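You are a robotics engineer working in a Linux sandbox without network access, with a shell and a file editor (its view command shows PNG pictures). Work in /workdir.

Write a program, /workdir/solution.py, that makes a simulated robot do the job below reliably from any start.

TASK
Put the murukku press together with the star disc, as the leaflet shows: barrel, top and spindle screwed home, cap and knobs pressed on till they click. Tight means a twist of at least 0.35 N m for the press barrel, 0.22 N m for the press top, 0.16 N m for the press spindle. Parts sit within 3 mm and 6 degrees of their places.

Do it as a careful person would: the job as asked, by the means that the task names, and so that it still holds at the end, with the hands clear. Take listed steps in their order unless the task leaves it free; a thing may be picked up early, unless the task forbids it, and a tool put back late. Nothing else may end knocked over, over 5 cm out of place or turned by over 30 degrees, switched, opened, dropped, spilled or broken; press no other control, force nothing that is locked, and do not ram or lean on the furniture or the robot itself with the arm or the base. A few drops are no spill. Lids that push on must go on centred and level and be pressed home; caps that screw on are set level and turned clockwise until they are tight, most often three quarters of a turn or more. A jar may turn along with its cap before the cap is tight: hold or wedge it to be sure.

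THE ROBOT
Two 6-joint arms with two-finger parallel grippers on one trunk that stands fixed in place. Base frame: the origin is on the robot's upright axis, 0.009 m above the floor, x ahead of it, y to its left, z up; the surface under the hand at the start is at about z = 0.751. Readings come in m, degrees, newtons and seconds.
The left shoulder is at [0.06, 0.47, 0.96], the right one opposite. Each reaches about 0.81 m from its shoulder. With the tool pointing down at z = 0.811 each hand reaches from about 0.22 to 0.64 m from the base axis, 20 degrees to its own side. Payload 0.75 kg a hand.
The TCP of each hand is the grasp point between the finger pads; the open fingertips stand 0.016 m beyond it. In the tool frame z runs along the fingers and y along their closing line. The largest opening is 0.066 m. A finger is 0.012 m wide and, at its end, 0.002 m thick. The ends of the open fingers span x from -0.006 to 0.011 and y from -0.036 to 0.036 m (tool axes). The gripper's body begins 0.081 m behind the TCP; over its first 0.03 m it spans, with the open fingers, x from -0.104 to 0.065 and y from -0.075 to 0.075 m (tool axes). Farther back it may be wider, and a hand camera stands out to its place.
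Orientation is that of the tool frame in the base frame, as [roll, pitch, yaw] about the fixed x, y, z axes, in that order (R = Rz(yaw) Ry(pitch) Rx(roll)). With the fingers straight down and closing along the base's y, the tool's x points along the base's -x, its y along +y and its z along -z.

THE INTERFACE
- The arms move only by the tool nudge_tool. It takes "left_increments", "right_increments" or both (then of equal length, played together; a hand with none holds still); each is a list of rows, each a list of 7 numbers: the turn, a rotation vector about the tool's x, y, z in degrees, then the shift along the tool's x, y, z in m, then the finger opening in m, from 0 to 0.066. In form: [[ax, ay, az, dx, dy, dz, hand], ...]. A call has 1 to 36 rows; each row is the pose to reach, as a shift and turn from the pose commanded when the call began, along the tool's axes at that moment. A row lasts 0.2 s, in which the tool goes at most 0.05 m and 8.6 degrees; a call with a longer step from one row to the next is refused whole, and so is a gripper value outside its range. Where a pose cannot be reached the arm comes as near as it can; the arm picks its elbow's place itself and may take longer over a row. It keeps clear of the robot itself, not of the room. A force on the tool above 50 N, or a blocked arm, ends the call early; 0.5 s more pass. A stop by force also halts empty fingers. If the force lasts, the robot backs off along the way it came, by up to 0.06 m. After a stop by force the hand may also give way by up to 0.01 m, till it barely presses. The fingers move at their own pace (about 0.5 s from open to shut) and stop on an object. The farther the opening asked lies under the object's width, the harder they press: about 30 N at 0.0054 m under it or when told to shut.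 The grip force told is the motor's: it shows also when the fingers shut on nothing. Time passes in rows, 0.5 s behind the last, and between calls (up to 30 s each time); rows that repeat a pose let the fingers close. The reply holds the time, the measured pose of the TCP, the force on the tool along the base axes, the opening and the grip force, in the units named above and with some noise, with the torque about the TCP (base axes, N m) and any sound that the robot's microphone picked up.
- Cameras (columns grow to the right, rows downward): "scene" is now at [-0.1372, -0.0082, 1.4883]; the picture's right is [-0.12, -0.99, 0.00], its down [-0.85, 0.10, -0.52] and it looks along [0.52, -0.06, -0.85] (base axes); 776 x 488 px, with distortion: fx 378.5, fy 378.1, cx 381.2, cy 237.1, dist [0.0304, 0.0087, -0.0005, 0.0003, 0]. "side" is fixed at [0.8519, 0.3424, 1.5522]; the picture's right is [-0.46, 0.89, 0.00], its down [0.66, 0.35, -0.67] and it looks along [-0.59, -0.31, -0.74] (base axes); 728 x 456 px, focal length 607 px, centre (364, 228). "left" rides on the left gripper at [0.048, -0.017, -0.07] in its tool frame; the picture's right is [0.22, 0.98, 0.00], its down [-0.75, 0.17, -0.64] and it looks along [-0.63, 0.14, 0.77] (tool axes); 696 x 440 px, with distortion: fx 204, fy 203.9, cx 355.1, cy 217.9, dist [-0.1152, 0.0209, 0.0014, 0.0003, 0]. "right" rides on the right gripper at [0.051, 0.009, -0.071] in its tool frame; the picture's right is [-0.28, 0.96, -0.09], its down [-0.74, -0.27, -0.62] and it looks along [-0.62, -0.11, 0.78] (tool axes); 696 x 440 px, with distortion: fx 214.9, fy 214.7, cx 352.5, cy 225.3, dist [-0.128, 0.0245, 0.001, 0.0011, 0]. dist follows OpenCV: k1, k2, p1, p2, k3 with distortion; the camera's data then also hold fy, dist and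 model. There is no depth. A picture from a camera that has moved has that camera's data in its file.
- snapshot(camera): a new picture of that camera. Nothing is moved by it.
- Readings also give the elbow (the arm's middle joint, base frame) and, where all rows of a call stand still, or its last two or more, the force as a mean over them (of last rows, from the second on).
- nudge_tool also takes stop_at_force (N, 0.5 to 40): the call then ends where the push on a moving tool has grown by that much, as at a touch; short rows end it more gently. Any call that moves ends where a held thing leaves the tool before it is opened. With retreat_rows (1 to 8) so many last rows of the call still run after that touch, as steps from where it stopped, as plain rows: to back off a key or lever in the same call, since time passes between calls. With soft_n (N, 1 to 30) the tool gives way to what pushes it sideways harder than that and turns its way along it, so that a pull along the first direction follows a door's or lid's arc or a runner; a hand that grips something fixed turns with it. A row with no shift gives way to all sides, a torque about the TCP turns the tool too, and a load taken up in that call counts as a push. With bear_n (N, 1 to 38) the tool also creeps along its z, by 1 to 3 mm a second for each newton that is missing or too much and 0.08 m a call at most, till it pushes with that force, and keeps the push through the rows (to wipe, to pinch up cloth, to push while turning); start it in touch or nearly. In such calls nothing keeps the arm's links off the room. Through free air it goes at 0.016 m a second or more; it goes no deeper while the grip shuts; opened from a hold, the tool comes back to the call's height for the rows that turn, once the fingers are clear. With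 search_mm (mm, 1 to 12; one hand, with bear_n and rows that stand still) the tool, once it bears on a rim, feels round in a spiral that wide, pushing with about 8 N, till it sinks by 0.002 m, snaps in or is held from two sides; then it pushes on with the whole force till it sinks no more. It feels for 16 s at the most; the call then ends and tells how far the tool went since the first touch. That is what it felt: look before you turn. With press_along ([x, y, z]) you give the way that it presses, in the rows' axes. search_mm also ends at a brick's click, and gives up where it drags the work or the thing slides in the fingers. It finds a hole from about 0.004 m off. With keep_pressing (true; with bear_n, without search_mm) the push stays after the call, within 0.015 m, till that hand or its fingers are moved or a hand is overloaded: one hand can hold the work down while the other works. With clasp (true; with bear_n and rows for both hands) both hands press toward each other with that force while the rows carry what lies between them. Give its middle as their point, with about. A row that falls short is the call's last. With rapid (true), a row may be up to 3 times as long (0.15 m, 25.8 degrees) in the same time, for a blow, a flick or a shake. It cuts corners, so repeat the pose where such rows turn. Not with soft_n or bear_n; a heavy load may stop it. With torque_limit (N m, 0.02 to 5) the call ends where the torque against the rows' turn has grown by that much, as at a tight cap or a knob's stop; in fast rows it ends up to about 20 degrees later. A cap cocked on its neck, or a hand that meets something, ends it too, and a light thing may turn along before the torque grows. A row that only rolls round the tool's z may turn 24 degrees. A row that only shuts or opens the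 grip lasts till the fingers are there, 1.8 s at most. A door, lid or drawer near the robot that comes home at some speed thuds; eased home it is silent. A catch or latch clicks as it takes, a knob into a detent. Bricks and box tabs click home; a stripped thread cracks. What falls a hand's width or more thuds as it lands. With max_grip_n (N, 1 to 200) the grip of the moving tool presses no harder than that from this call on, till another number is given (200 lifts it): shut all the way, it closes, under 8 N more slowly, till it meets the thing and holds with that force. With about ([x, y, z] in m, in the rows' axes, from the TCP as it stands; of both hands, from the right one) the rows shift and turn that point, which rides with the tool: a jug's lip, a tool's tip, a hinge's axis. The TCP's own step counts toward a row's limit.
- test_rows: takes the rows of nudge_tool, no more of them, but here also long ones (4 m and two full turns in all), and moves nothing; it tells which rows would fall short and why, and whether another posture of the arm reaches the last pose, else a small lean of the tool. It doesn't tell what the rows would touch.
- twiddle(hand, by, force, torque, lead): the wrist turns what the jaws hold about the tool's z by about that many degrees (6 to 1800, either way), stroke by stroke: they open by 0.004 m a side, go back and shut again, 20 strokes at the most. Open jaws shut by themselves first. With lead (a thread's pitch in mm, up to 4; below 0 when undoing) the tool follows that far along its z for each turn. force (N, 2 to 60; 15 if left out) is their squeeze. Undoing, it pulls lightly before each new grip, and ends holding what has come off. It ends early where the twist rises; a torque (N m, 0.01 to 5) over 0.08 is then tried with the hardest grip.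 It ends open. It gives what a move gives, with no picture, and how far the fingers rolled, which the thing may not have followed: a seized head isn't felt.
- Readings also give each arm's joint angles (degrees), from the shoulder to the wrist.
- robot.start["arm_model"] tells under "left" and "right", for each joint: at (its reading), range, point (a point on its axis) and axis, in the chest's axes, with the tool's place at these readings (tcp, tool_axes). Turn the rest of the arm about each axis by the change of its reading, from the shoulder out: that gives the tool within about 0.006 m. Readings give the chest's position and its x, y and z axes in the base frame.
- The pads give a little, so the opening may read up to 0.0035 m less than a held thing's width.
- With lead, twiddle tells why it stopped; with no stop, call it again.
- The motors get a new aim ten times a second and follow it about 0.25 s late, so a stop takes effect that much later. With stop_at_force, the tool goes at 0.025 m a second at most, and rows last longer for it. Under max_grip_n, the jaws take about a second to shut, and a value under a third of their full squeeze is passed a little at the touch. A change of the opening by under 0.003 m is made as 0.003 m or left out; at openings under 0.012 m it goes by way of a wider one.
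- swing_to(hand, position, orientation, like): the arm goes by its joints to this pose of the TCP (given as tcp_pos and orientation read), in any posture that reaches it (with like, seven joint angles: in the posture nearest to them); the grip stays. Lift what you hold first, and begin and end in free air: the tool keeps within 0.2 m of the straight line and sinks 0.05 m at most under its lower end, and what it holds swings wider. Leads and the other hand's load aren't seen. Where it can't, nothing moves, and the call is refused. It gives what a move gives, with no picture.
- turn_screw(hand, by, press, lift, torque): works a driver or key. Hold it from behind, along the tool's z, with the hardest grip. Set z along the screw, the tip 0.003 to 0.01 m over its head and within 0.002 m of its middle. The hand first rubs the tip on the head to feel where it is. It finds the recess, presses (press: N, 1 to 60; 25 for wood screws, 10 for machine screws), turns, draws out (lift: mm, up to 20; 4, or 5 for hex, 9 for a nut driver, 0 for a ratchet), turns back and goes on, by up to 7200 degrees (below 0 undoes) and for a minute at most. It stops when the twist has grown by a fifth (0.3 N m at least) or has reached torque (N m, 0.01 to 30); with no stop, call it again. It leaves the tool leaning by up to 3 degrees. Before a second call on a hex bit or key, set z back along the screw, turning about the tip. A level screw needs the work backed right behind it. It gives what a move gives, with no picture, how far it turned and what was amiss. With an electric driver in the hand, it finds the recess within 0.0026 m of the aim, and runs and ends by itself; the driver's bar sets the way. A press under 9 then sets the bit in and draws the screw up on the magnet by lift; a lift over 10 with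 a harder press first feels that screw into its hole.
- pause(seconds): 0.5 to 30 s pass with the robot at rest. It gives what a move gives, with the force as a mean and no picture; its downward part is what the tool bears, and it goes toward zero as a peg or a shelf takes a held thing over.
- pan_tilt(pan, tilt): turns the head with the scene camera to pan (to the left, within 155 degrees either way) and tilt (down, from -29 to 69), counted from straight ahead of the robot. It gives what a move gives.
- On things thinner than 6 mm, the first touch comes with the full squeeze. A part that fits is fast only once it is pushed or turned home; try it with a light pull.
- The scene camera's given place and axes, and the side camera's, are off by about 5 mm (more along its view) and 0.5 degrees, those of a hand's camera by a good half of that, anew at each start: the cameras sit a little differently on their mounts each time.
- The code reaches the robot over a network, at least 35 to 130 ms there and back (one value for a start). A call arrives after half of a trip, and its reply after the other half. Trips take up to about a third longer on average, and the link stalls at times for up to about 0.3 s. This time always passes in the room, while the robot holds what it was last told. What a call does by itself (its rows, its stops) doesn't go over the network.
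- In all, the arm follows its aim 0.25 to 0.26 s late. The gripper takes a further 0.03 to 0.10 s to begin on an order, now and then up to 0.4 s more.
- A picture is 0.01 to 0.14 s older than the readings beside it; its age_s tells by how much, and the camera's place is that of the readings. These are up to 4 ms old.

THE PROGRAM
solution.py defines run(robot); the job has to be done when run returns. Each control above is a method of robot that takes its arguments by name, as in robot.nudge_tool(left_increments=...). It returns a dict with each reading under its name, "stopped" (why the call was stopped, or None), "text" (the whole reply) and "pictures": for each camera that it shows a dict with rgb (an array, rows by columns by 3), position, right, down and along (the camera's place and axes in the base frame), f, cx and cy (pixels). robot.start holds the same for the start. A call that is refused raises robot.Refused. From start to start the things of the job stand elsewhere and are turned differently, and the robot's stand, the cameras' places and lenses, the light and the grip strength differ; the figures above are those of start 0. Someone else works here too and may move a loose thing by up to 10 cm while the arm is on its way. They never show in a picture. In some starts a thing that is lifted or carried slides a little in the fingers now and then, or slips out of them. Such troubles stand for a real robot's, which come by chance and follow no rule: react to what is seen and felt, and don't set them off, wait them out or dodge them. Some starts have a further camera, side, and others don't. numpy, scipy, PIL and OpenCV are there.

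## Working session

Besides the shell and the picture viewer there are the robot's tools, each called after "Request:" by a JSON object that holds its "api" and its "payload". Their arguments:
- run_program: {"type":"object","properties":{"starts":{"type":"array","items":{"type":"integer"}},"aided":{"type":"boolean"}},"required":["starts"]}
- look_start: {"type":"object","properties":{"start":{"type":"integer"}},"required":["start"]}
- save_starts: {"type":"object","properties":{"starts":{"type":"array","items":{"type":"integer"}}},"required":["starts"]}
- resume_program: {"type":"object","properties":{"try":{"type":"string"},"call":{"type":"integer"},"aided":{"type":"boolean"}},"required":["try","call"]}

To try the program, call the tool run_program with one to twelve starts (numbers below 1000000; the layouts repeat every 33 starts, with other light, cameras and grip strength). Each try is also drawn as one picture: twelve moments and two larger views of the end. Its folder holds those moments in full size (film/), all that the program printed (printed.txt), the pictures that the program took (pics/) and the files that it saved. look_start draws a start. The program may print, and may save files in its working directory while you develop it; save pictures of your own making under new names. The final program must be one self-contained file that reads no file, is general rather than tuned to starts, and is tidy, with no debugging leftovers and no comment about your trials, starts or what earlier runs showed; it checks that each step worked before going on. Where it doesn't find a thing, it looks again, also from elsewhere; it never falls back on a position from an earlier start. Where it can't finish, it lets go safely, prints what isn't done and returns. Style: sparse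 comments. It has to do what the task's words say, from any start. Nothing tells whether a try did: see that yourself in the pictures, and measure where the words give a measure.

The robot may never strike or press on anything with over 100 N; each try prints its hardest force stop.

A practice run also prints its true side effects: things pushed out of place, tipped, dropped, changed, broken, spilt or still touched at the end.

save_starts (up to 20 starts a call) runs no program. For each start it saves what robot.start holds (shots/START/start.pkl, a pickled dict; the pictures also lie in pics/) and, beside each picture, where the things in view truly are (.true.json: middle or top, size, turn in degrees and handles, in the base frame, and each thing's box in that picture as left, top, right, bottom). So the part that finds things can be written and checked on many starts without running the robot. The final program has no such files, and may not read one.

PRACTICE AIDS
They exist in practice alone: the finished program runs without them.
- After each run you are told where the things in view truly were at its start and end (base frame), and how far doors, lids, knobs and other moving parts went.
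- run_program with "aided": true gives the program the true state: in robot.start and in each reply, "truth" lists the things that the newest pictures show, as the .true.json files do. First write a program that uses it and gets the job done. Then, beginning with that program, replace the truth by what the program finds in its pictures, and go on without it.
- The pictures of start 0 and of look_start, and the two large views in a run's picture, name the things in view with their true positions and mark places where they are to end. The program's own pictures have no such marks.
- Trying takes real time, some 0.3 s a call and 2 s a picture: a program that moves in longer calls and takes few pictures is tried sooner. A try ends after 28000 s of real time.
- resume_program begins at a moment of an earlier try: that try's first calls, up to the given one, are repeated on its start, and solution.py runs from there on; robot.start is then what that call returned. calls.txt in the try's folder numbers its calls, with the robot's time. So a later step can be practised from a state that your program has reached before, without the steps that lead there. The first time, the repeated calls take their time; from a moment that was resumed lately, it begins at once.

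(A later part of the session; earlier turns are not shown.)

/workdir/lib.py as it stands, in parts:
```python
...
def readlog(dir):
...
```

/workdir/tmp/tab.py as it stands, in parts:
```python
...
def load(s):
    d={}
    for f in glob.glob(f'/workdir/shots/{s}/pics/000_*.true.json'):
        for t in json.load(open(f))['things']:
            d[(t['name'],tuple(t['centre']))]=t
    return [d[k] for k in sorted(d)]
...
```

```bash
cd /workdir && cat src/25_shapes.py src/26_parts.py src/30_calib.py
```

```text
# ---------------------------------------------------------------- shapes

class Lathe:
    """A profile (radius, height; mm, anticlockwise) turned about z, drawn out along x by stretch and set at x."""
    CELL, BORDER = 0.25 * MM, 30 * MM

    def __init__(self, profile, stretch=0, x=0):
        self.profile, self.stretch, self.x = np.array(profile, float) * MM, stretch * MM, x * MM

    @cached_property
    def field(self):
        size = ((self.profile.max(0) + [self.BORDER, 2 * self.BORDER]) / self.CELL).astype(int)
        solid = np.zeros(size[::-1], np.uint8)
        cv2.fillPoly(solid, [np.int32((self.profile + [0, self.BORDER]) / self.CELL * 16)], 1, shift=4)
        outside, inside = ndimage.distance_transform_edt(1 - solid), ndimage.distance_transform_edt(solid)
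        return np.float32((outside - inside + solid) * self.CELL)

    def distance(self, p):
        r = np.hypot(np.maximum(abs(p[..., 0] - self.x) - self.stretch, 0), p[..., 1])
        cell = np.stack([r, p[..., 2] + self.BORDER], -1) / self.CELL
        within = np.clip(cell, 0, np.array(self.field.shape[::-1]) - 1.01)
        return sample(self.field, within) + norm(cell - within) * self.CELL

    def edges(self, eye, spacing):
        """Points and tangents of the creases and outlines that face the eye, and the profile index of each."""
        eye = eye - self.x * X
        ahead = np.roll(self.profile, -1, 0) - self.profile
        normal = unit(ahead[:, ::-1] * [1, -1])
        earlier = np.roll(normal, 1, 0)
        radius = self.profile[:, 0]
        counts = np.ceil((2 * np.pi * radius + 4 * self.stretch) / spacing * (radius > 0)).astype(int)
        k = np.repeat(np.arange(len(radius)), counts)
        r, share = radius[k], np.concatenate([(np.arange(n) + 0.5) / n for n in counts if n])
        half, run = np.where(share < 0.5, 1, -1), share % 0.5 * (2 * np.pi * r + 4 * self.stretch)
        angle = np.minimum(run / r, np.pi)
        out = half[:, None] * np.c_[np.sin(angle), -np.cos(angle), 0 * r]
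        points = r[:, None] * out + np.c_[half * (self.stretch - run + angle * r), 0 * r, self.profile[k, 1]]
        sight = unit(eye - points)
        sight = np.c_[(sight * out).sum(1), sight[:, 2]]
        a, b = (sight * normal[k]).sum(1), (sight * earlier[k]).sum(1)
        convex = (earlier[:, 0] * normal[:, 1] > earlier[:, 1] * normal[:, 0])[k]
        sharp = ((normal * earlier).sum(1) < 0.65)[k]
        keep = (a * b < 0) & convex | (a > 0) & (b > 0) & sharp
        found = [(points[keep], np.cross(Z, out[keep]), k[keep].astype(float))]

        counts = np.round(norm(ahead) / spacing * (radius > 0)).astype(int)
        k = np.repeat(np.arange(len(radius)), counts)
        share = np.concatenate([(np.arange(n) + 0.5) / max(n, 1) for n in counts])
        r, z = (self.profile[k] + share[:, None] * ahead[k]).T
        with np.errstate(all='ignore'):
            swing = np.arccos((r + (z - eye[2]) * normal[k, 1] / normal[k, 0]) / norm(eye[:2]))
        keep = np.isfinite(swing) & (normal[k, 0] > 0)
        for side in (1, -1):
            angle = np.arctan2(eye[1], eye[0]) + side * swing[keep]
            out = np.c_[np.cos(angle), np.sin(angle), 0 * angle]
            points = r[keep, None] * out + np.c_[np.sign(out[:, 0]) * self.stretch, 0 * angle, z[keep]]
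            found.append((points, unit(ahead[k[keep], :1] * out + ahead[k[keep], 1:] * Z), (k + share)[keep]))
        points, tangents, index = (np.concatenate(column) for column in zip(*found))
        return points + self.x * X, tangents, index


class Thing:
    """A part where it is believed to be."""

    def __init__(self, kind, at, scale=1.0):
        self.kind, self.at, self.scale = kind, at, scale
        self.lathes = SHAPES[kind]

    def moved(self, at):
        return Thing(self.kind, at, self.scale)

    @property
    def height(self):
        return self.scale * max(lathe.profile[:, 1].max() for lathe in self.lathes)

    @property
    def radius(self):
        return self.scale * max(lathe.profile[:, 0].max() + lathe.stretch for lathe in self.lathes)

    @property
    def extent(self):
        return np.hypot(self.radius, self.height / 2)

    @property
    def middle(self):
        return apply(self.at, self.height / 2 * Z)

    def point(self, z, x=0):
        """A point of the part, given in mm of its drawing."""
        return apply(self.at, np.array([x, 0, z]) * MM * self.scale)

    def distance(self, points):
        local = (points - pos(self.at)) @ rot(self.at) / self.scale
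        return self.scale * np.min([lathe.distance(local) for lathe in self.lathes], 0)

    def hides(self, points, eye):
        way = unit(eye - points)
        nearest = ((self.middle - points) * way).sum(1)
        test = (norm(points + nearest[:, None] * way - self.middle) < self.extent) & (nearest > -self.extent)
        first = np.maximum(nearest[test] - self.extent, 0.8 * MM)[:, None]
        lengths = first + (nearest[test, None] + self.extent - first) * np.linspace(0, 1, 36) ** 1.4
        hidden = np.zeros(len(points), bool)
        hidden[test] = (self.distance(points[test, None] + lengths[..., None] * way[test, None]) < -0.25 * MM).any(1)
        return hidden

    def edges(self, view, pixels_apart=2.0, others=()):
        """The edge points and tangents that a view should show."""
        eye = pos(view.pose)
        local_eye = (eye - pos(self.at)) @ rot(self.at) / self.scale
        spacing = max(pixels_apart * view.scale_at(self.middle), self.extent / 30)
        found = [lathe.edges(local_eye, spacing) for lathe in self.lathes]
        points = apply(self.at, self.scale * np.vstack([f[0] for f in found]))
        tangents = np.vstack([f[1] for f in found]) @ rot(self.at).T
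        for thing in (self, *others):
            seen = ~thing.hides(points, eye)
            points, tangents = points[seen], tangents[seen]
        return points, tangents
SHAPES = {
    'stand': [Lathe([(0, 0), (70, 0), (74.8, 3), (74.8, 11), (71.5, 14.2), (0, 14.2)]),
              Lathe([(18.3, 59.3), (33.8, 59.3), (33.8, 76), (25.5, 76), (25.5, 64.6), (18.3, 64.6)])],
    'disc': [Lathe([(0, 0), (23.5, 0), (23.9, 2.5), (0, 2.5)])],
    'barrel': [Lathe([(22, 0), (24.5, 0), (24.5, 11.6), (27.8, 11.6), (27.8, 17), (25, 17), (25, 75), (22, 75)])],
    'piston': [Lathe([(0, 0), (20, 0), (21.2, 1), (21.2, 8.3), (7, 8.3), (7, 57.3), (10, 57.3), (10, 72.2), (0, 72.2)])],
    'top': [Lathe([(25.7, 0), (28.8, 0), (28.8, 14.5), (26.9, 16), (13, 16), (13, 31.3), (12.1, 32), (6.1, 32),
                   (6.1, 12.3), (25.7, 12.3)])],
    'spindle': [Lathe([(0, 0), (4, 0), (5.4, 1.5), (5.4, 49.2), (11, 49.2), (11, 61), (5.4, 61), (5.4, 72.7),
                       (3.2, 72.7), (3.2, 79.7), (2, 81), (0, 81)])],
    'handle': [Lathe([(5.4, 0), (10.9, 0), (10.9, 12), (5.4, 12)]),
               Lathe([(0, 0.6), (6.8, 0.6), (6.8, 8), (0, 8)], stretch=54),
               Lathe([(0, 8), (3.4, 8), (3.4, 23), (2.6, 24), (0, 24)], x=53.1),
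               Lathe([(0, 8), (3.4, 8), (3.4, 23), (2.6, 24), (0, 24)], x=-53.1)],
    'cap': [Lathe([(4, 0), (8.8, 0), (8.8, 9), (6.1, 11.8), (0, 11.8), (0, 9), (4, 9)])],
    'knob': [Lathe([(4.3, 0), (8.5, 0), (8.8, 6.3), (11, 15.5), (11.4, 21.2), (11, 26.2), (7.8, 30.8), (0, 30.8),
                    (0, 17), (4.3, 17)])],
    'holder': [Lathe([(6.7, 0), (14.8, 0), (14.8, 30), (6.7, 30)])],
}
# ---------------------------------------------------------------- self-calibration

CARD_WIDTH, CARD_HEIGHT, CARD_LEAN = 0.42, 0.297, 30 * DEG


def card_pose(x, y, yaw, z):
    """The leaflet's frame: origin amid its lower edge, x to the right, y up the page."""
    return pose(np.stack(np.broadcast_arrays(x, y, z), -1), about(2, yaw - 90 * DEG) @ about(0, 90 * DEG - CARD_LEAN))


def card_rim(inset):
    u = np.linspace(-1, 1, 14) * (CARD_WIDTH / 2 - 0.01)
    v = np.linspace(0.01, CARD_HEIGHT - 0.01, 12)
    return np.vstack([grid(u, [inset, CARD_HEIGHT - inset], [0]),
                      grid([inset - CARD_WIDTH / 2, CARD_WIDTH / 2 - inset], v, [0])])


def find_card(view):
    """The leaflet's pose, and by how much its margin is whiter than what lies round it."""
    white = view.rgb.min(2).astype(np.float32)
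    face = grid(np.linspace(-0.19, 0.19, 7), np.linspace(0.02, 0.27, 5), [0])
    tries = grid(np.arange(0.36, 0.8, 0.012), np.arange(-0.4, 0.5, 0.012), np.arange(-24, 25, 3) * DEG)
    for step in (0.012, 0.005, 0.002):
        t = card_pose(*tries.T, ROUGH_TABLE)
        inner, outer, paper = (sample(white, view.project(apply(t, p)))
                               for p in (card_rim(max(step, 0.004)), card_rim(-max(step, 0.004)), face))
        contrast = np.clip(inner - outer, -30, 50).mean(1)
        best = np.argmax(contrast + 0.2 * paper.mean(1))
        tries = tries[best] + grid(*[np.arange(-4, 5)] * 3) * [0.4 * step, 0.4 * step, 2 * step]
    return t[best], contrast[best]


def plane_features(view, plane, size, pitch):
    """SIFT features of a view that is laid flat onto a plane: their places in it and their descriptors."""
    w, h = (int(s / pitch) for s in size)
    cells = grid(np.arange(h), np.arange(w), [0])[:, [1, 0, 2]] * pitch
    pixels = view.project(apply(plane, cells)).reshape(h, w, 2)
    flat = sample(cv2.cvtColor(view.rgb, cv2.COLOR_RGB2GRAY), pixels, cv2.INTER_CUBIC)
    mask = cv2.erode(sample(view.free, pixels, cv2.INTER_NEAREST), np.ones((9, 9)))
    keys, codes = cv2.SIFT_create(900, contrastThreshold=0.02).detectAndCompute(flat, mask)
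    small = [i for i, k in enumerate(keys) if k.size < 14]
    if len(small) < 8:
        return np.zeros((0, 2)), None
    return (np.array([keys[i].pt for i in small]) - 0.25) * pitch, codes[small]


def match_features(first, second, tolerance):
    (p, d), (q, e) = first, second
    if d is None or e is None:
        return np.zeros((0, 2), int)
    cost = (d * d).sum(1)[:, None] + (e * e).sum(1) - 2 * d @ e.T
    cost[(abs(p[:, :1] - q[:, 0]) > 0.07) | (abs(p[:, 1:] - q[:, 1]) > 0.07)] = 4e5
    best, mate = np.partition(cost, 1, axis=1), cost.argmin(1)
    mutual = cost.argmin(0)[mate] == np.arange(len(p))
    good = np.flatnonzero(mutual & (best[:, 0] < np.minimum(0.55 * best[:, 1], 6e4)))
    if len(good) >= 8:
        _, inliers = cv2.findHomography(p[good] / MM, q[mate[good]] / MM, cv2.RANSAC, tolerance / MM)
        good = good[inliers.ravel() > 0]
    return np.c_[good, mate[good]] if len(good) >= 8 else np.zeros((0, 2), int)


def plane_tracks(views, plane, size, pitch, tolerance):
    """Points near a plane that three or more views show: (view, point, ray in the camera) and the points."""
    features = [plane_features(v, plane, size, pitch) for v in views]
    first = np.cumsum([0] + [len(f[0]) for f in features])
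    pairs = np.vstack([match_features(features[i], features[j], tolerance) + first[[i, j]]
                       for i in range(len(views)) for j in range(i)])
    graph = sparse.coo_matrix((np.ones(len(pairs)), pairs.T), shape=(first[-1],) * 2)
    label = connected_components(graph, directed=False)[1]
    keep = np.bincount(label)[label] >= 3
    seen_by = np.repeat(np.arange(len(views)), np.diff(first))[keep]
    spots = apply(plane, np.pad(np.vstack([f[0] for f in features])[keep], ((0, 0), (0, 1))))
    _, one, point = np.unique(label[keep], return_index=True, return_inverse=True)
    cameras = np.array([v.pose for v in views])[seen_by]
    return seen_by, point, unit(np.einsum('nji,nj->ni', rot(cameras), spots - pos(cameras))), spots[one]


def blocks(values, first_column, width):
    """A sparse matrix with one block (rows, columns) a sighting, starting at the given columns."""
    n, rows, columns = values.shape
    index = np.broadcast_to(first_column[:, None, None] + np.arange(columns), values.shape)
    return sparse.csr_matrix((values.ravel(), index.ravel(), np.arange(n * rows + 1) * columns), (n * rows, width))


def adjust(views, chains, seen_by, point, rays, points):
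    """Bundle adjustment of both arms' errors and the head camera's. Returns the points and how often each fits."""
    n = len(Chain.SPREAD)
    spread = np.r_[Chain.SPREAD, Chain.SPREAD, [6 * MM] * 3, [0.5 * DEG] * 3,
                   np.tile([0.12 * MM] * 3 + [0.03 * DEG] * 3, len(views))]
    x, first_guess = np.zeros(len(spread)), points

    def place(view, errors):
        t = view.chain.camera(view.q, view.read, errors[:n]) if view.chain else nudged(view.read, errors[:6])
        return nudged(t, errors[-6:])

    owned = [np.r_[chains.index(v.chain) * n + np.arange(n) if v.chain else 2 * n + np.arange(6),
                   2 * n + 6 * (i + 1) + np.arange(6)] for i, v in enumerate(views)]
    for scale in np.maximum(0.05 * 0.6 ** np.arange(16), 0.0012):
        cameras = np.array([place(v, x[own]) for v, own in zip(views, owned)])
        moves = np.zeros((len(views), 6, len(x)))
        for v, own, t, move in zip(views, owned, cameras, moves):
            move[:, own] = np.array([step_between(t, place(v, x[own] + d)) for d in 1e-5 * np.eye(len(own))]).T / 1e-5
        moves = moves.reshape(-1, len(x))
        sight = points[point] - pos(cameras)[seen_by]
        seen, expected = np.einsum('nij,nj->ni', rot(cameras)[seen_by], rays), unit(sight)
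        miss = expected - seen
        weight = 1 / np.sqrt(1 + (norm(miss) / scale) ** 2)[:, None, None] / 0.0015
        across = (np.eye(3) - expected[:, :, None] * expected[:, None]) / norm(sight)[:, None, None]
        jc = blocks(np.concatenate([-across, skew(seen)], 2) * weight, 6 * seen_by, 6 * len(views))
        jp = blocks(across * weight, 3 * point, points.size)
        residual = (miss * weight[:, 0]).ravel()
        hp = (jp.T @ jp + 10 * sparse.identity(points.size)).tobsr((3, 3))
        hp.data = np.linalg.inv(hp.data)
        mixed = jc.T @ jp
        gp = -jp.T @ residual - 10 * (points - first_guess).ravel()
        reduced = moves.T @ (jc.T @ jc - mixed @ hp @ mixed.T).toarray() @ moves + np.diag(spread ** -2)
        dx = np.linalg.solve(reduced, moves.T @ (-jc.T @ residual - mixed @ (hp @ gp)) - x / spread ** 2)
        x = x + dx
        points = points + (hp @ (gp - mixed.T @ (moves @ dx))).reshape(-1, 3)
    for i, chain in enumerate(chains):
        chain.errors = x[i * n:(i + 1) * n]
    for v, own in zip(views, owned):
        v.pose = place(v, x[own])
    return points, norm(miss) < 0.003


def calibrate(views, chains, card):
    """Finds the arms' errors from the print on the leaflet and the marks on the table."""
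    on_card = plane_tracks(views, card @ pose([-0.24, -0.02, 0]), (0.48, 0.34), 1.0 * MM, 1.5 * MM)
    on_table = plane_tracks(views, pose([pos(card)[0] - 0.28, -0.62, ROUGH_TABLE + 0.005]), (0.54, 1.2), 1.3 * MM, 3 * MM)
    count = len(on_card[3])
    on_table[1][:] += count
    seen_by, point, rays, points = (np.concatenate(both) for both in zip(on_card, on_table))
    points, fits = adjust(views, chains, seen_by, point, rays, points)
    sure = np.bincount(point[fits], minlength=len(points)) >= 4
    return points[:count][sure[:count]], points[count:][sure[count:]], np.bincount(seen_by[fits], minlength=len(views))
```

```bash
cd /workdir && cat src/40_arm.py dev/rec.py dev/e1.py lib.py mont.py
```

```text
# ---------------------------------------------------------------- moving

class Arm(Chain):
    """Drives one arm in joint space, allowing for the joints' friction and softness."""
    FRICTION = np.array([0.13, 0.85, 0.44, 0.12, 0.2, 0.13]) * DEG
    STIFFNESS = np.array([43, 140, 227, 10.4, 37, 10.4])

    def __init__(self, bot, name):
        super().__init__(bot.robot.start, name)
        self.bot = bot
        self.q = self.joints(bot.reply)
        self.aim = self.q.copy()
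        self.asked = WIDE

    @property
    def at(self):
        return self.tool(self.q)

    @property
    def opening(self):
        return self.bot.reply[self.name + '_opening']

    def send(self, aims, **options):
        """Plays joint aims as rows, with more rows between those that lie too far apart."""
        rows, last = [], self.aim
        for aim in aims:
            step = step_between(self.nominal(last), self.nominal(aim))
            count = int(max(norm(step[:3]) / 0.046, norm(step[3:]) / (8 * DEG))) + 1
            rows += list(np.linspace(last, aim, count + 1)[1:])
            last = aim
        for first in range(0, len(rows), 36):
            part = np.array(rows[first:first + 36])
            steps = inverse(self.nominal(self.aim)) @ self.nominal(part)
            table = np.c_[turn_of(rot(steps)) / DEG, pos(steps), np.full(len(part), self.asked)]
            self.aim = part[-1]
            reply = self.bot.call('nudge_tool', **{self.name + '_increments': table.tolist()}, **options)
            if reply['stopped']:
                self.aim = self.q.copy()
                return reply['stopped']
        return None

    def bending(self, q, wrench):
        """How far the aims have to lie beyond the joints for the tool to exert this force and torque."""
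        return self.jacobian(q).T @ wrench / self.STIFFNESS

    def follow(self, path, **options):
        """Goes along a joint path through free air."""
        lag, last, aims = np.clip(self.aim - self.q, -self.FRICTION, self.FRICTION), self.q, []
        for q in path:
            lag = np.clip(lag + 40 * (q - last), -self.FRICTION, self.FRICTION)
            aims.append(q + lag)
            last = q
        before = self.q
        stopped = self.send(aims, **options)
        if not stopped:
            sliding = (abs(self.q - before) > 0.15 * DEG) & (abs(lag) >= self.FRICTION)
            self.aim = self.q + np.where(sliding, lag, np.clip(self.aim - self.q, -self.FRICTION, self.FRICTION))
        return stopped

    def swing(self, goal):
        t = self.nominal(np.linspace(self.q, goal, 60))
        steps = np.array([step_between(a, b) for a, b in zip(t, t[1:])])
        count = int(59 * np.maximum(norm(steps[:, :3]) / 0.04, norm(steps[:, 3:]) / (7.5 * DEG)).max()) + 1
        return self.follow(np.linspace(self.q, goal, count + 1)[1:])

    def line_to(self, target, pace=0.01):
        start = self.at
        step = step_between(start, target)
        count = int(max(norm(step[:3]) / pace, norm(step[3:]) / (6 * DEG))) + 1
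        return self.solve(np.array([nudged(start, step * k / count) for k in range(1, count + 1)]))

    def grip(self, opening, force=200):
        self.asked = float(np.clip(opening, 0, WIDE))
        self.send([self.aim] * 2, max_grip_n=force)
        return self.opening

    def look(self):
        picture = self.bot.call('snapshot', camera=self.name)['pictures'][self.name]
        return View(picture, self, self.q, self.opening)


class Bot:
    def __init__(self, robot):
        self.robot, self.reply = robot, robot.start
        self.arms = [Arm(self, 'left'), Arm(self, 'right')]

    def call(self, control, **arguments):
        reply = getattr(self.robot, control)(**arguments)
        if 'left_joint angles' in reply:
            self.reply = reply
            for arm in self.arms:
                arm.q = arm.joints(reply)
        return reply

    def look(self):
        return View(self.call('snapshot', camera='scene')['pictures']['scene'])

import pickle as _pk, os as _os, traceback as _tb, time as _time
np.set_printoptions(precision=2, suppress=True, linewidth=220)
class Rec:
    def __init__(s, robot):
        s._r = robot; s.Refused = robot.Refused; s.start = dict(robot.start); s.n = 0; s.f = open('log.pkl', 'wb'); s.truth = {}
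        s._log('start', {}, s.start)
    def _log(s, name, kw, rep):
        r = dict(rep); r['pictures'] = {c: {k: v for k, v in p.items() if k != 'rgb'} for c, p in (rep.get('pictures') or {}).items()}
        if rep.get('truth'): s.truth = rep['truth']
        _pk.dump((s.n, name, kw, r), s.f); s.f.flush()
    def __getattr__(s, name):
        def f(**kw):
            s.n += 1; rep = getattr(s._r, name)(**kw); s._log(name, kw, rep); return rep
        return f
_out = open('out.txt', 'w')
def say(*a): print(*a, file=_out, flush=True)
def run(robot):
    robot = Rec(robot); bot = Bot(robot); T = {}
    for t in robot.truth: T[t['name'] + ('2' if t['name'] in T else '')] = t
    st = {.413: 0, .407: 1, .43: 2}[T['press stand']['centre'][0]]
    cal = _pk.load(open('/workdir/tmp/cal.pkl', 'rb'))[st]
    zt = T['press stand']['foot_top_z'][0]
    for a in bot.arms:
        a.errors = cal[a.name]; a.park = a.solve(pose([.3, .5 * a.side, 1.08], DOWN)); a.swing(a.park)
    for a in bot.arms:
        a.swing(a.solve(pose([.6, .5 * a.side, 1.25], about(1, -65 * DEG) @ DOWN)))
        for o in (.066, .05, .035, .02, .01, 0):
            a.grip(o); bot.call('pause', seconds=.5); a.look(); say(o, a.opening, bot.reply[a.name + '_gripper_force'])
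        a.grip(.066); a.swing(a.park)
    for a, names in zip(bot.arms, (['press piston', 'press barrel', 'star disc', 'press top', 'press stand'], ['press stand', 'press spindle', 'cross handle', 'wooden knob', 'wooden knob2', 'spindle cap'])):
        for name in names:
            c = np.array(T[name]['centre']); c[2] = T[name]['foot_top_z'][1]; head = np.arctan2(*(c - a.shoulder)[1::-1])
            for tilt, az, back, up in ((-12, 0, 0, .032), (10, 70, 0, .032), (10, -70, 0, .032), (35, -30, .02, .03), (58, 15, .055, .02)):
                r = about(2, head * .6 + az * DEG); p = c + up * Z - back * r[:, 0]; p[2] = max(p[2], zt + (.07 if tilt > 40 else .05))
                t = pose(p, r @ about(1, -tilt * DEG) @ DOWN); q = a.solve(t)
                hand = apply(t, np.vstack([grid([-.006, .011], [-.036, .036], [.016]), grid([-.02, .02], [-.06, -.035, .035, .06], [-.02, -.04]), grid(np.linspace(-.104, .065, 9), np.linspace(-.075, .075, 9), [-.08, -.11])]))
                hit = any(((norm(hand[:, :2] - o['centre'][:2]) < max(o['size']) / 2 + .012) & (hand[:, 2] < o['foot_top_z'][1] + .008)).any() for n, o in T.items() if 'size' in o and 'board' not in n and 'leaf' not in n)
                if a.slack(q) < -8 * DEG or hit: continue
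                hi = a.solve(shifted(t, .07 * Z - .02 * r[:, 0]))
                a.swing(hi); a.swing(q); bot.call('pause', seconds=.5); a.look(); say(robot.n, name, tilt, step_between(t, a.at)[:3] / MM, bot.reply['stopped']); a.swing(hi)
        a.swing(a.park)
import glob as _g, pickle, time, sys, os
for _f in sorted(_g.glob('/workdir/src/[0-9]*.py')): exec(compile(open(_f).read(), _f, 'exec'))
np.set_printoptions(precision=2,suppress=True,linewidth=200)
from tmp.tab import load as truth_of
def readlog(dir):
    L=[]; f=open(dir+'/log.pkl','rb')
    while True:
        try: L.append(pickle.load(f))
        except EOFError: break
    files={c:sorted(_g.glob(f'{dir}/pics/*_{c}.png'),key=lambda x:int(os.path.basename(x).split('_')[0])) for c in('left','right','scene','side')}
    for l in L:
        for c,p in l[3]['pictures'].items(): p['file']=files[c].pop(0) if files[c] else None
    return L
def logviews(L,ch):
    V=[]
    for n,name,kw,r in L:
        if 'left_joint angles' in r: last=r
        for c,p in r['pictures'].items():
            if name=='start': continue
            k=ch.get(c); v=View(dict(p,rgb=cv2.imread(p['file'])[...,::-1]),k,k and k.joints(last),k and last[c+'_opening']); v.n=n; v.truth=r.get('truth'); v.file=p['file']; V.append(v)
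    return V
def mont(ims,c,f='/workdir/tmp/a.png'):
    H=max(i.shape[0] for i in ims);W=max(i.shape[1] for i in ims);n=-(-len(ims)//c); o=np.zeros((n*H,c*W,3),np.uint8)
    for k,i in enumerate(ims): o[k//c*H:k//c*H+i.shape[0],k%c*W:k%c*W+i.shape[1]]=i
    cv2.imwrite(f,o[...,::-1])
#!/usr/bin/env python3
import sys,cv2,numpy as np,glob,os,argparse
a=argparse.ArgumentParser(); a.add_argument('f',nargs='+'); a.add_argument('-c',type=int,default=2); a.add_argument('-s',type=float,default=1); a.add_argument('-o',default='/workdir/tmp/a.png'); a.add_argument('-b',type=int,nargs=4); a.add_argument('-g',type=float,default=1)
a=a.parse_args(); ims=[]
for f in a.f:
    im=cv2.imread(f)
    if f.endswith('left.png') or f.endswith('right.png'): im=im[::-1,::-1]
    if a.b: im=im[a.b[1]:a.b[3],a.b[0]:a.b[2]]
    im=cv2.resize(im,None,fx=a.s,fy=a.s,interpolation=cv2.INTER_CUBIC if a.s>1 else cv2.INTER_AREA)
    if a.g!=1: im=(255*(im/255.)**a.g).astype(np.uint8)
    cv2.putText(im,os.path.basename(f)[:-4],(2,12),0,.45,(255,255,0),1); ims.append(im)
H=max(i.shape[0] for i in ims);W=max(i.shape[1] for i in ims);n=-(-len(ims)//a.c)
o=np.zeros((n*H,a.c*W,3),np.uint8)
for k,i in enumerate(ims): o[k//a.c*H:k//a.c*H+i.shape[0],k%a.c*W:k%a.c*W+i.shape[1]]=i
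cv2.imwrite(a.o,o)
```

View /workdir/start0/pics/000_scene.png

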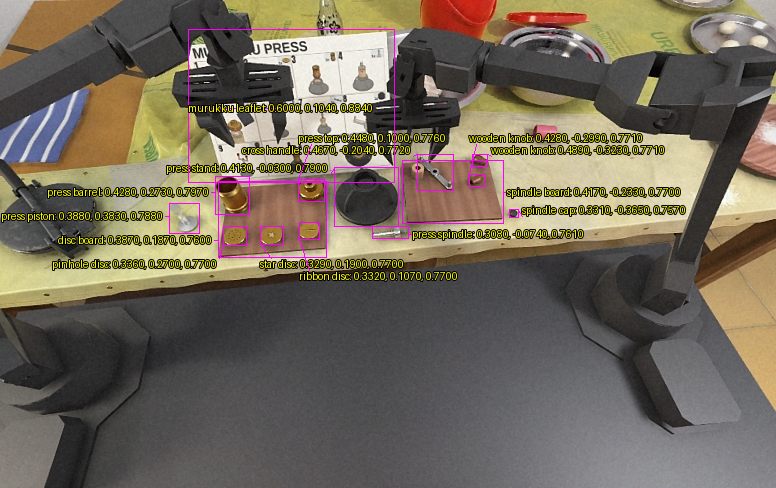

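```bash
cd /workdir && cat tmp/tab.py tmp/ld6.py tmp/shape.py && python -c "
import json
for t in json.load(open('shots/0/pics/000_scene.true.json')): print(t)
" ; ls shots/0 shots/0/pics; cat runs/006_start0/printed.txt | tail -40
```

```text
import json,sys,glob,os
def load(s):
    d={}
    for f in glob.glob(f'/workdir/shots/{s}/pics/000_*.true.json'):
        for t in json.load(open(f))['things']:
            d[(t['name'],tuple(t['centre']))]=t
    return [d[k] for k in sorted(d)]
if __name__=='__main__':
  for s in map(int,sys.argv[1:]):
    o=f'{s:2d}'
    for t in load(s):
        n=t['name'].split()[-1]
        if n in('board','leaflet') or t['name'] in('pinhole disc','ribbon disc'): continue
        o+=f" {n[:4]}({t['centre'][0]:.2f},{t['centre'][1]:.2f}"+(f" t{t['tilt']}" if t['tilt'] else '')+(f" s{t['size'][0]}" if n=='stand' else '')+")"
    print(o.replace('0.','.'))
import sys; sys.path.insert(0,'/workdir')
from lib import *
def load6(st):
    L=readlog(f'/workdir/runs/006_start{st}'); ch={h:Chain(L[0][3],h) for h in('left','right')}; cal=pickle.load(open('/workdir/tmp/cal.pkl','rb'))[st]
    for h in ch: ch[h].errors=cal[h]
    V=logviews(L,ch); lab={int(l.split()[0]):l.split()[2] for l in open(f'/workdir/runs/006_start{st}/out.txt') if '[' in l}
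    for v in V: v.lab=lab.get(v.n,'finger')
    return V,ch
def crop(v,c,r,size=300,g=1):
    u=v.project(c); h=int(r/norm(c-pos(v.pose))*v.focal[0]*1.15); s=size/(2*h)
    M=np.array([[-s,0,size/2+s*u[0]],[0,-s,size/2+s*u[1]]]); im=cv2.warpAffine(v.rgb,M,(size,size),flags=cv2.INTER_CUBIC)
    return (255*(im/255.)**g).astype(np.uint8),M
from tmp.ld6 import *
SC={0:1.005,1:1.052,2:.98}
def init(st,V):
    out=[]
    for t in truth_of(st):
        k=t['name'].split()[-1]; c=np.array(t['centre'])+MM*np.array([[4,.8,.5],[-1.5,-3.4,1.5],[7,.3,0]][st]); Rs=[about(2,t['yaw']*DEG)]
        if t['name']=='spindle board': k='holder'; c=c+Rs[0]@np.array([-.078,.05,.004])*SC[st]
        if k not in SHAPES or t['name'][:3] in('pin','rib'): continue
        if t['tilt']: Rs=[about(2,a*DEG)@about(1,t['tilt']*DEG) for a in range(0,360,10)]
        th=Thing(k,pose(),SC[st]); vs=sorted([v for v in V[12:] if v.shows(c)],key=lambda v:norm(pos(v.pose)-c)/unit(c-pos(v.pose)).dot(axis_of(v.pose))**.5)[:7]
        G=grid(*[np.arange(-4,4.1,1.3)*MM]*3) if k!='holder' else grid(np.arange(-25,25)*MM,np.arange(-25,25)*MM,[-.002,0,.002]); best=(-9,)
        for R in Rs:
            th.at=pose(c-R[:,2]*th.height/2,R); s=0
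            for v in vs: p,tg=th.edges(v,4); s=s+v.edge_match(p+G[:,None],tg).mean(1)
            if s.max()>best[0]: best=(s.max(),shifted(th.at,G[s.argmax()]))
        th.at=best[1]; th.vs=vs; th.c=c; th.st=st; th.t=t; out.append(th)
    return out
def draw(th,v,size=300,others=()):
    im,M=crop(v,th.middle,th.extent*(.95 if th.kind!='stand' else .8),size,.75); p,_=th.edges(v,2.5,others)
    for u in v.project(p)@M[:,:2].T+M[:,2]: cv2.circle(im,tuple(np.int32(u*16)),10,(0,255,255),-1,cv2.LINE_AA,4)
    return im
if __name__=='__main__':
    A=[]
    for st in range(3):
        V,ch=load6(st)
        for v in V[12:]: f=V[0 if v.chain.name=='left' else 6]; v.free=cv2.erode((f.rgb.min(2)>110).astype(np.uint8),np.ones((7,7)))
        A+=init(st,V)
    for th in A:
        for v in th.vs: v.__dict__.pop('grain',0); v.__dict__.pop('tone',0)
    pickle.dump(A,open('tmp/things.pkl','wb'))
time_s
things
shots/0:
pics
start.pkl

shots/0/pics:
000_left.json
000_left.png
000_left.true.json
000_right.json
000_right.png
000_right.true.json
000_scene.json
000_scene.png
000_scene.true.json
000_side.json
000_side.png
000_side.true.json
```

```bash
cd /workdir && python -c "
from lib import *
for t in truth_of(0): print(t)
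L=readlog('runs/006_start0')
for l in L[:4]: print(l[0],l[1],list(l[3].keys()), len(l[3].get('truth') or []))
print(L[3][3]['text'])
"; cat runs/006_start0/out.txt | tail -45 | awk '{print $1,$2,$3,$4}' | tr '\n' ';'; ls runs/006_start0/pics | head -70 | tr '\n' ' '
```

```text
{'name': 'cross handle', 'centre': [0.467, -0.204, 0.772], 'size': [0.123, 0.022, 0.024], 'yaw': 30.0, 'tilt': 0, 'foot_top_z': [0.759, 0.784], 'box': [121, 90, 190, 163]}
{'name': 'disc board', 'centre': [0.387, 0.187, 0.76], 'size': [0.234, 0.19, 0.017], 'yaw': -92.0, 'tilt': 0, 'foot_top_z': [0.751, 0.769], 'box': [300, 46, 457, 182]}
{'name': 'murukku leaflet', 'centre': [0.6, 0.104, 0.884], 'size': [0.42, 0.193, 0.265], 'yaw': -90.0, 'tilt': 0, 'foot_top_z': [0.751, 1.017], 'box': [175, 167, 410, 335]}
{'name': 'pinhole disc', 'centre': [0.336, 0.27, 0.77], 'size': [0.048, 0.048, 0.003], 'yaw': -92.0, 'tilt': 0, 'foot_top_z': [0.769, 0.771], 'box': [411, 97, 442, 127]}
{'name': 'press barrel', 'centre': [0.428, 0.273, 0.797], 'size': [0.056, 0.056, 0.075], 'yaw': -17.0, 'tilt': 0, 'foot_top_z': [0.759, 0.835], 'box': [394, 145, 430, 189]}
{'name': 'press piston', 'centre': [0.388, 0.383, 0.788], 'size': [0.043, 0.043, 0.073], 'yaw': 20.0, 'tilt': 0, 'foot_top_z': [0.751, 0.824], 'box': [451, 141, 484, 174]}
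{'name': 'press spindle', 'centre': [0.308, -0.074, 0.761], 'size': [0.022, 0.022, 0.081], 'yaw': 145.0, 'tilt': 84, 'foot_top_z': [0.744, 0.778], 'box': [182, 22, 247, 56]}
{'name': 'press stand', 'centre': [0.413, -0.03, 0.79], 'size': [0.151, 0.151, 0.076], 'yaw': -84.0, 'tilt': 0, 'foot_top_z': [0.751, 0.828], 'box': [200, 62, 295, 152]}
{'name': 'press top', 'centre': [0.448, 0.1, 0.776], 'size': [0.058, 0.058, 0.032], 'yaw': -23.0, 'tilt': 0, 'foot_top_z': [0.759, 0.792], 'box': [302, 132, 334, 164]}
{'name': 'ribbon disc', 'centre': [0.332, 0.107, 0.77], 'size': [0.045, 0.045, 0.003], 'yaw': -92.0, 'tilt': 0, 'foot_top_z': [0.769, 0.771], 'box': [317, 66, 346, 99]}
{'name': 'spindle board', 'centre': [0.417, -0.233, 0.77], 'size': [0.221, 0.181, 0.038], 'yaw': -94.0, 'tilt': 0, 'foot_top_z': [0.751, 0.79], 'box': [-77, -54, 219, 159]}
{'name': 'spindle cap', 'centre': [0.331, -0.365, 0.757], 'size': [0.018, 0.018, 0.012], 'yaw': 45.0, 'tilt': 0, 'foot_top_z': [0.751, 0.763]}
{'name': 'star disc', 'centre': [0.329, 0.19, 0.77], 'size': [0.048, 0.048, 0.003], 'yaw': -84.0, 'tilt': 0, 'foot_top_z': [0.769, 0.771], 'box': [369, 78, 399, 110]}
{'name': 'wooden knob', 'centre': [0.428, -0.299, 0.771], 'size': [0.023, 0.023, 0.031], 'yaw': 114.0, 'tilt': 90, 'foot_top_z': [0.759, 0.783], 'box': [81, 89, 105, 106]}
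{'name': 'wooden knob', 'centre': [0.489, -0.323, 0.771], 'size': [0.023, 0.023, 0.031], 'yaw': -129.0, 'tilt': 90, 'foot_top_z': [0.759, 0.783], 'box': [82, 120, 113, 141]}
0 start ['stopped', 'text', 'clock', 'left_tcp_pos', 'left_orientation', 'left_wrist_force', 'left_wrist_torque', 'left_opening', 'left_gripper_force', 'left_joint angles', 'left_elbow', 'right_tcp_pos', 'right_orientation', 'right_wrist_force', 'right_wrist_torque', 'right_opening', 'right_gripper_force', 'right_joint angles', 'right_elbow', 'chest position', 'chest axes', 'head pan, tilt', 'truth', 'pictures', 'arm_model'] 15
1 nudge_tool ['stopped', 'text', 'clock', 'left_tcp_pos', 'left_orientation', 'left_wrist_force', 'left_wrist_torque', 'left_opening', 'left_gripper_force', 'left_joint angles', 'left_elbow', 'right_tcp_pos', 'right_orientation', 'right_wrist_force', 'right_wrist_torque', 'right_opening', 'right_gripper_force', 'right_joint angles', 'right_elbow', "left joints allow a turn about the tool's z of", 'chest position', 'chest axes', 'head pan, tilt', 'truth', 'pictures'] 16
2 nudge_tool ['stopped', 'text', 'clock', 'left_tcp_pos', 'left_orientation', 'left_wrist_force', 'left_wrist_torque', 'left_opening', 'left_gripper_force', 'left_joint angles', 'left_elbow', 'right_tcp_pos', 'right_orientation', 'right_wrist_force', 'right_wrist_torque', 'right_opening', 'right_gripper_force', 'right_joint angles', 'right_elbow', "right joints allow a turn about the tool's z of", 'chest position', 'chest axes', 'head pan, tilt', 'truth', 'pictures'] 16
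3 nudge_tool ['stopped', 'text', 'clock', 'left_tcp_pos', 'left_orientation', 'left_wrist_force', 'left_wrist_torque', 'left_opening', 'left_gripper_force', 'left_joint angles', 'left_elbow', 'right_tcp_pos', 'right_orientation', 'right_wrist_force', 'right_wrist_torque', 'right_opening', 'right_gripper_force', 'right_joint angles', 'right_elbow', "left joints allow a turn about the tool's z of", 'chest position', 'chest axes', 'head pan, tilt', 'truth', 'pictures'] 12
clock: 8.9
left_tcp_pos: [0.6037, 0.5067, 1.2334]
left_orientation: [-176.1, 61.6, -177.3]
left_wrist_force: [-10.1, -1.0, -5.9]
left_wrist_torque: [0.03, 0.24, 0.01]
left_opening: 0.0661
left_gripper_force: 0.1
left_joint angles: [-6.5, 3.8, 0.0, 72.1, 10.8, 43.2, -9.8]
left_elbow: [0.139, 0.4791, 1.255]
right_tcp_pos: [0.2962, -0.5, 1.0796]
right_orientation: [178.6, 1.2, -176.9]
right_wrist_force: [8.6, 0.2, 2.8]
right_wrist_torque: [-0.06, -0.29, -0.07]
right_opening: 0.0661
right_gripper_force: 0.0
right_joint angles: [-8.5, -23.4, 0.0, 109.5, 1.6, 93.0, -11.6]
right_elbow: [-0.004, -0.46, 1.2588]
left joints allow a turn about the tool's z of: [160.0, -180.0]
chest position: [0.0, -0.0001, 0.96]
chest axes: [[1.0, 0.0, 0.0], [0.0, 1.0, 0.0], [0.0, 0.0, 1.0]]
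head pan, tilt: [-6.7, 58.4]
53 press piston 10;58 press piston 10;63 press piston 35;68 press piston 58;73 press barrel -12;78 press barrel 10;83 press barrel 10;88 press barrel 35;93 press barrel 58;98 star disc -12;103 star disc 10;108 star disc 10;113 star disc 35;118 star disc 58;123 press top -12;128 press top 10;133 press top 10;138 press top 35;143 press top 58;148 press stand 10;153 press stand 35;159 press stand 10;164 press stand 10;169 press stand 35;174 press spindle -12;179 press spindle 35;184 press spindle 58;189 cross handle -12;194 cross handle 10;199 cross handle 10;204 cross handle 35;209 wooden knob -12;214 wooden knob 10;219 wooden knob 10;224 wooden knob 35;229 wooden knob 58;234 wooden knob2 -12;239 wooden knob2 10;244 wooden knob2 10;249 wooden knob2 35;254 spindle cap -12;259 spindle cap 10;264 spindle cap 10;269 spindle cap 35;275 spindle cap 58;000_left.json 000_left.png 000_right.json 000_right.png 000_scene.json 000_scene.png 000_side.json 000_side.png 007_left.json 007_left.png 011_left.json 011_left.png 014_left.json 014_left.png 018_left.json 018_left.png 021_left.json 021_left.png 024_left.json 024_left.png 032_right.json 032_right.png 035_right.json 035_right.png 039_right.json 039_right.png 042_right.json 042_right.png 046_right.json 046_right.png 049_right.json 049_right.png 056_left.json 056_left.png 062_left.json 062_left.png 069_left.json 069_left.png 075_left.json 075_left.png 081_left.json 081_left.png 087_left.json 087_left.png 093_left.json 093_left.png 099_left.json 099_left.png 105_left.json 105_left.png 111_left.json 111_left.png 117_left.json 117_left.png 123_left.json 123_left.png 129_left.json 129_left.png 135_left.json 135_left.png 140_left.json 140_left.png 146_left.json 146_left.png 152_left.json 152_left.png 157_left.json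 157_left.png 163_left.json 163_left.png 
```

```bash
cd /workdir && ls runs/006_start0/pics/*.png | sed 's/.*\///' | tr '\n' ' '; python mont.py runs/006_start0/pics/{111,129,135}_left.png runs/006_start0/pics/081_left.png -c 2 -s 1.2
```

```text
000_left.png 000_right.png 000_scene.png 000_side.png 007_left.png 011_left.png 014_left.png 018_left.png 021_left.png 024_left.png 032_right.png 035_right.png 039_right.png 042_right.png 046_right.png 049_right.png 056_left.png 062_left.png 069_left.png 075_left.png 081_left.png 087_left.png 093_left.png 099_left.png 105_left.png 111_left.png 117_left.png 123_left.png 129_left.png 135_left.png 140_left.png 146_left.png 152_left.png 157_left.png 163_left.png 169_left.png 175_left.png 180_left.png 187_right.png 193_right.png 198_right.png 204_right.png 209_right.png 215_right.png 220_right.png 226_right.png 231_right.png 237_right.png 242_right.png 248_right.png 253_right.png 258_right.png 264_right.png 269_right.png 275_right.png 280_right.png 285_right.png 291_right.png 296_right.png 301_right.png 307_right.png 313_right.png 
```

View /workdir/tmp/a.png

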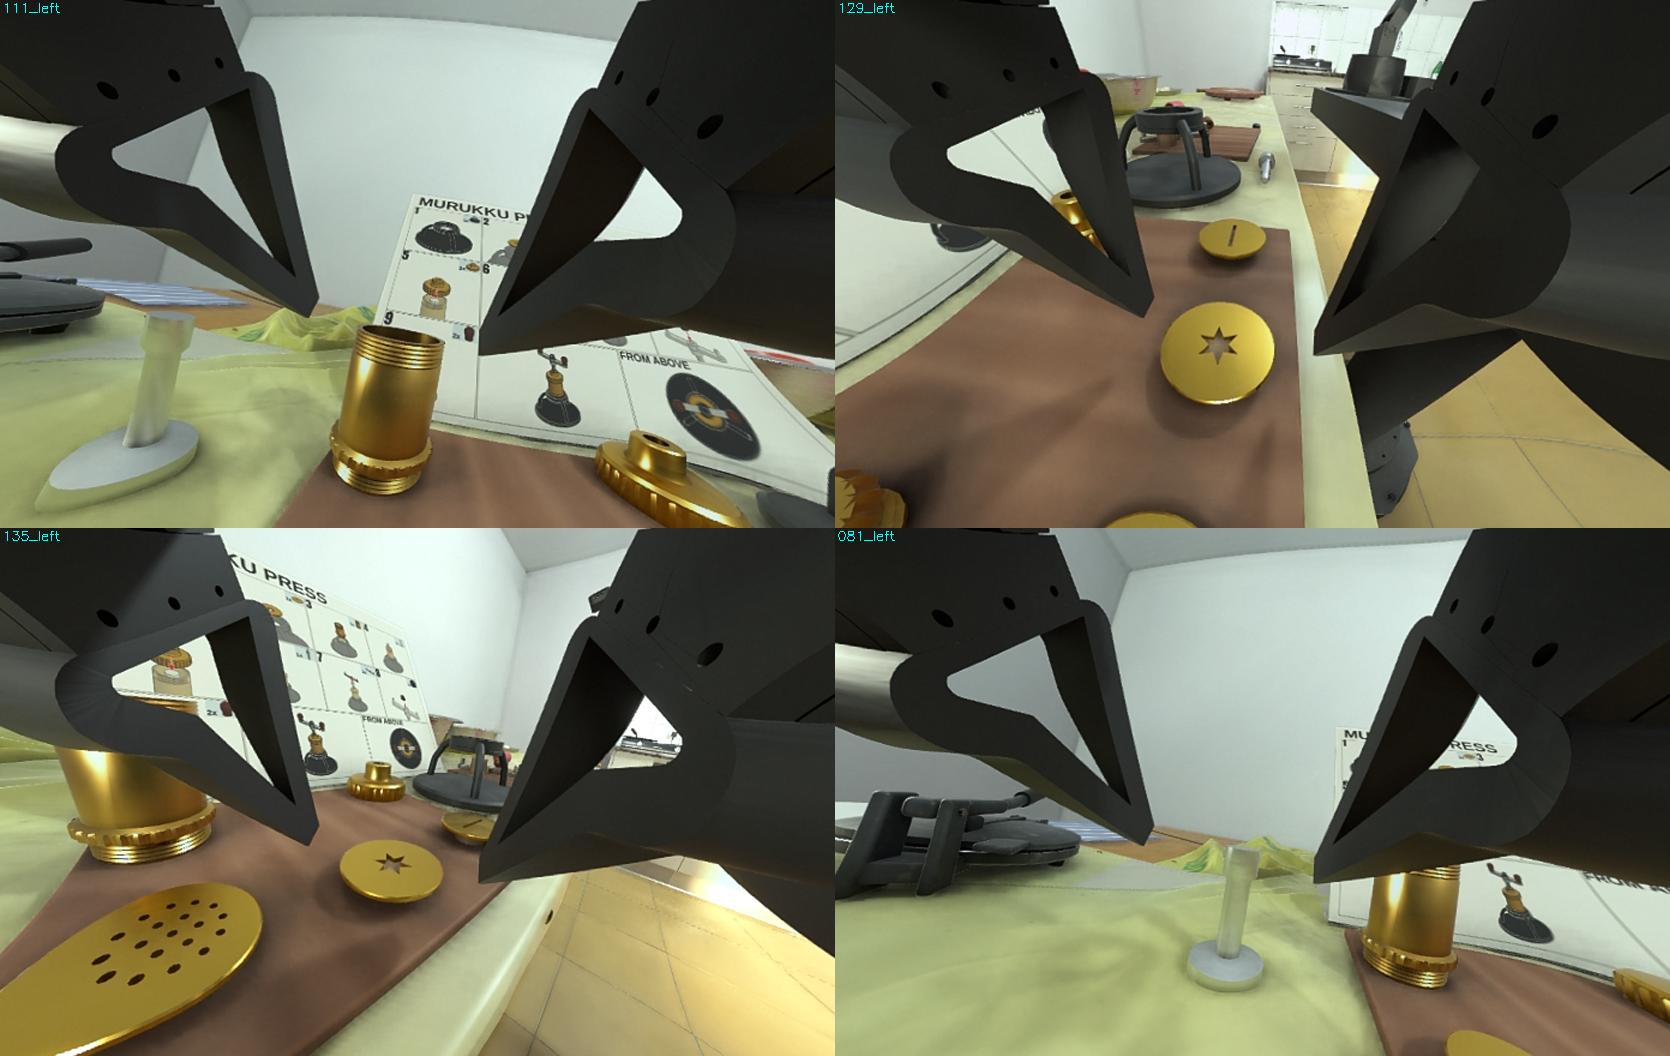

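```bash
cd /workdir && ls runs/006_start0/film runs/005_start0 | head -40; python mont.py shots/0/pics/000_side.png shots/3/pics/000_side.png shots/5/pics/000_side.png shots/7/pics/000_side.png -c 2 -s 1.1 -g .7
```

```text
runs/005_start0:
calls.txt
film
film.png
log.pkl
p000_scene.png
p001_side.png
p002_left.png
p003_left.png
p004_left.png
p005_left.png
p006_left.png
p007_left.png
p008_left.png
p009_left.png
p010_left.png
p011_left.png
p012_left.png
p013_left.png
p014_left.png
p015_left.png
p016_left.png
p017_left.png
p018_left.png
p019_left.png
p020_left.png
p021_left.png
p022_left.png
p023_left.png
p024_left.png
p025_left.png
p026_left.png
p027_left.png
p028_left.png
p029_left.png
p030_left.png
p031_left.png
p032_left.png
p033_left.png
p034_right.png
```

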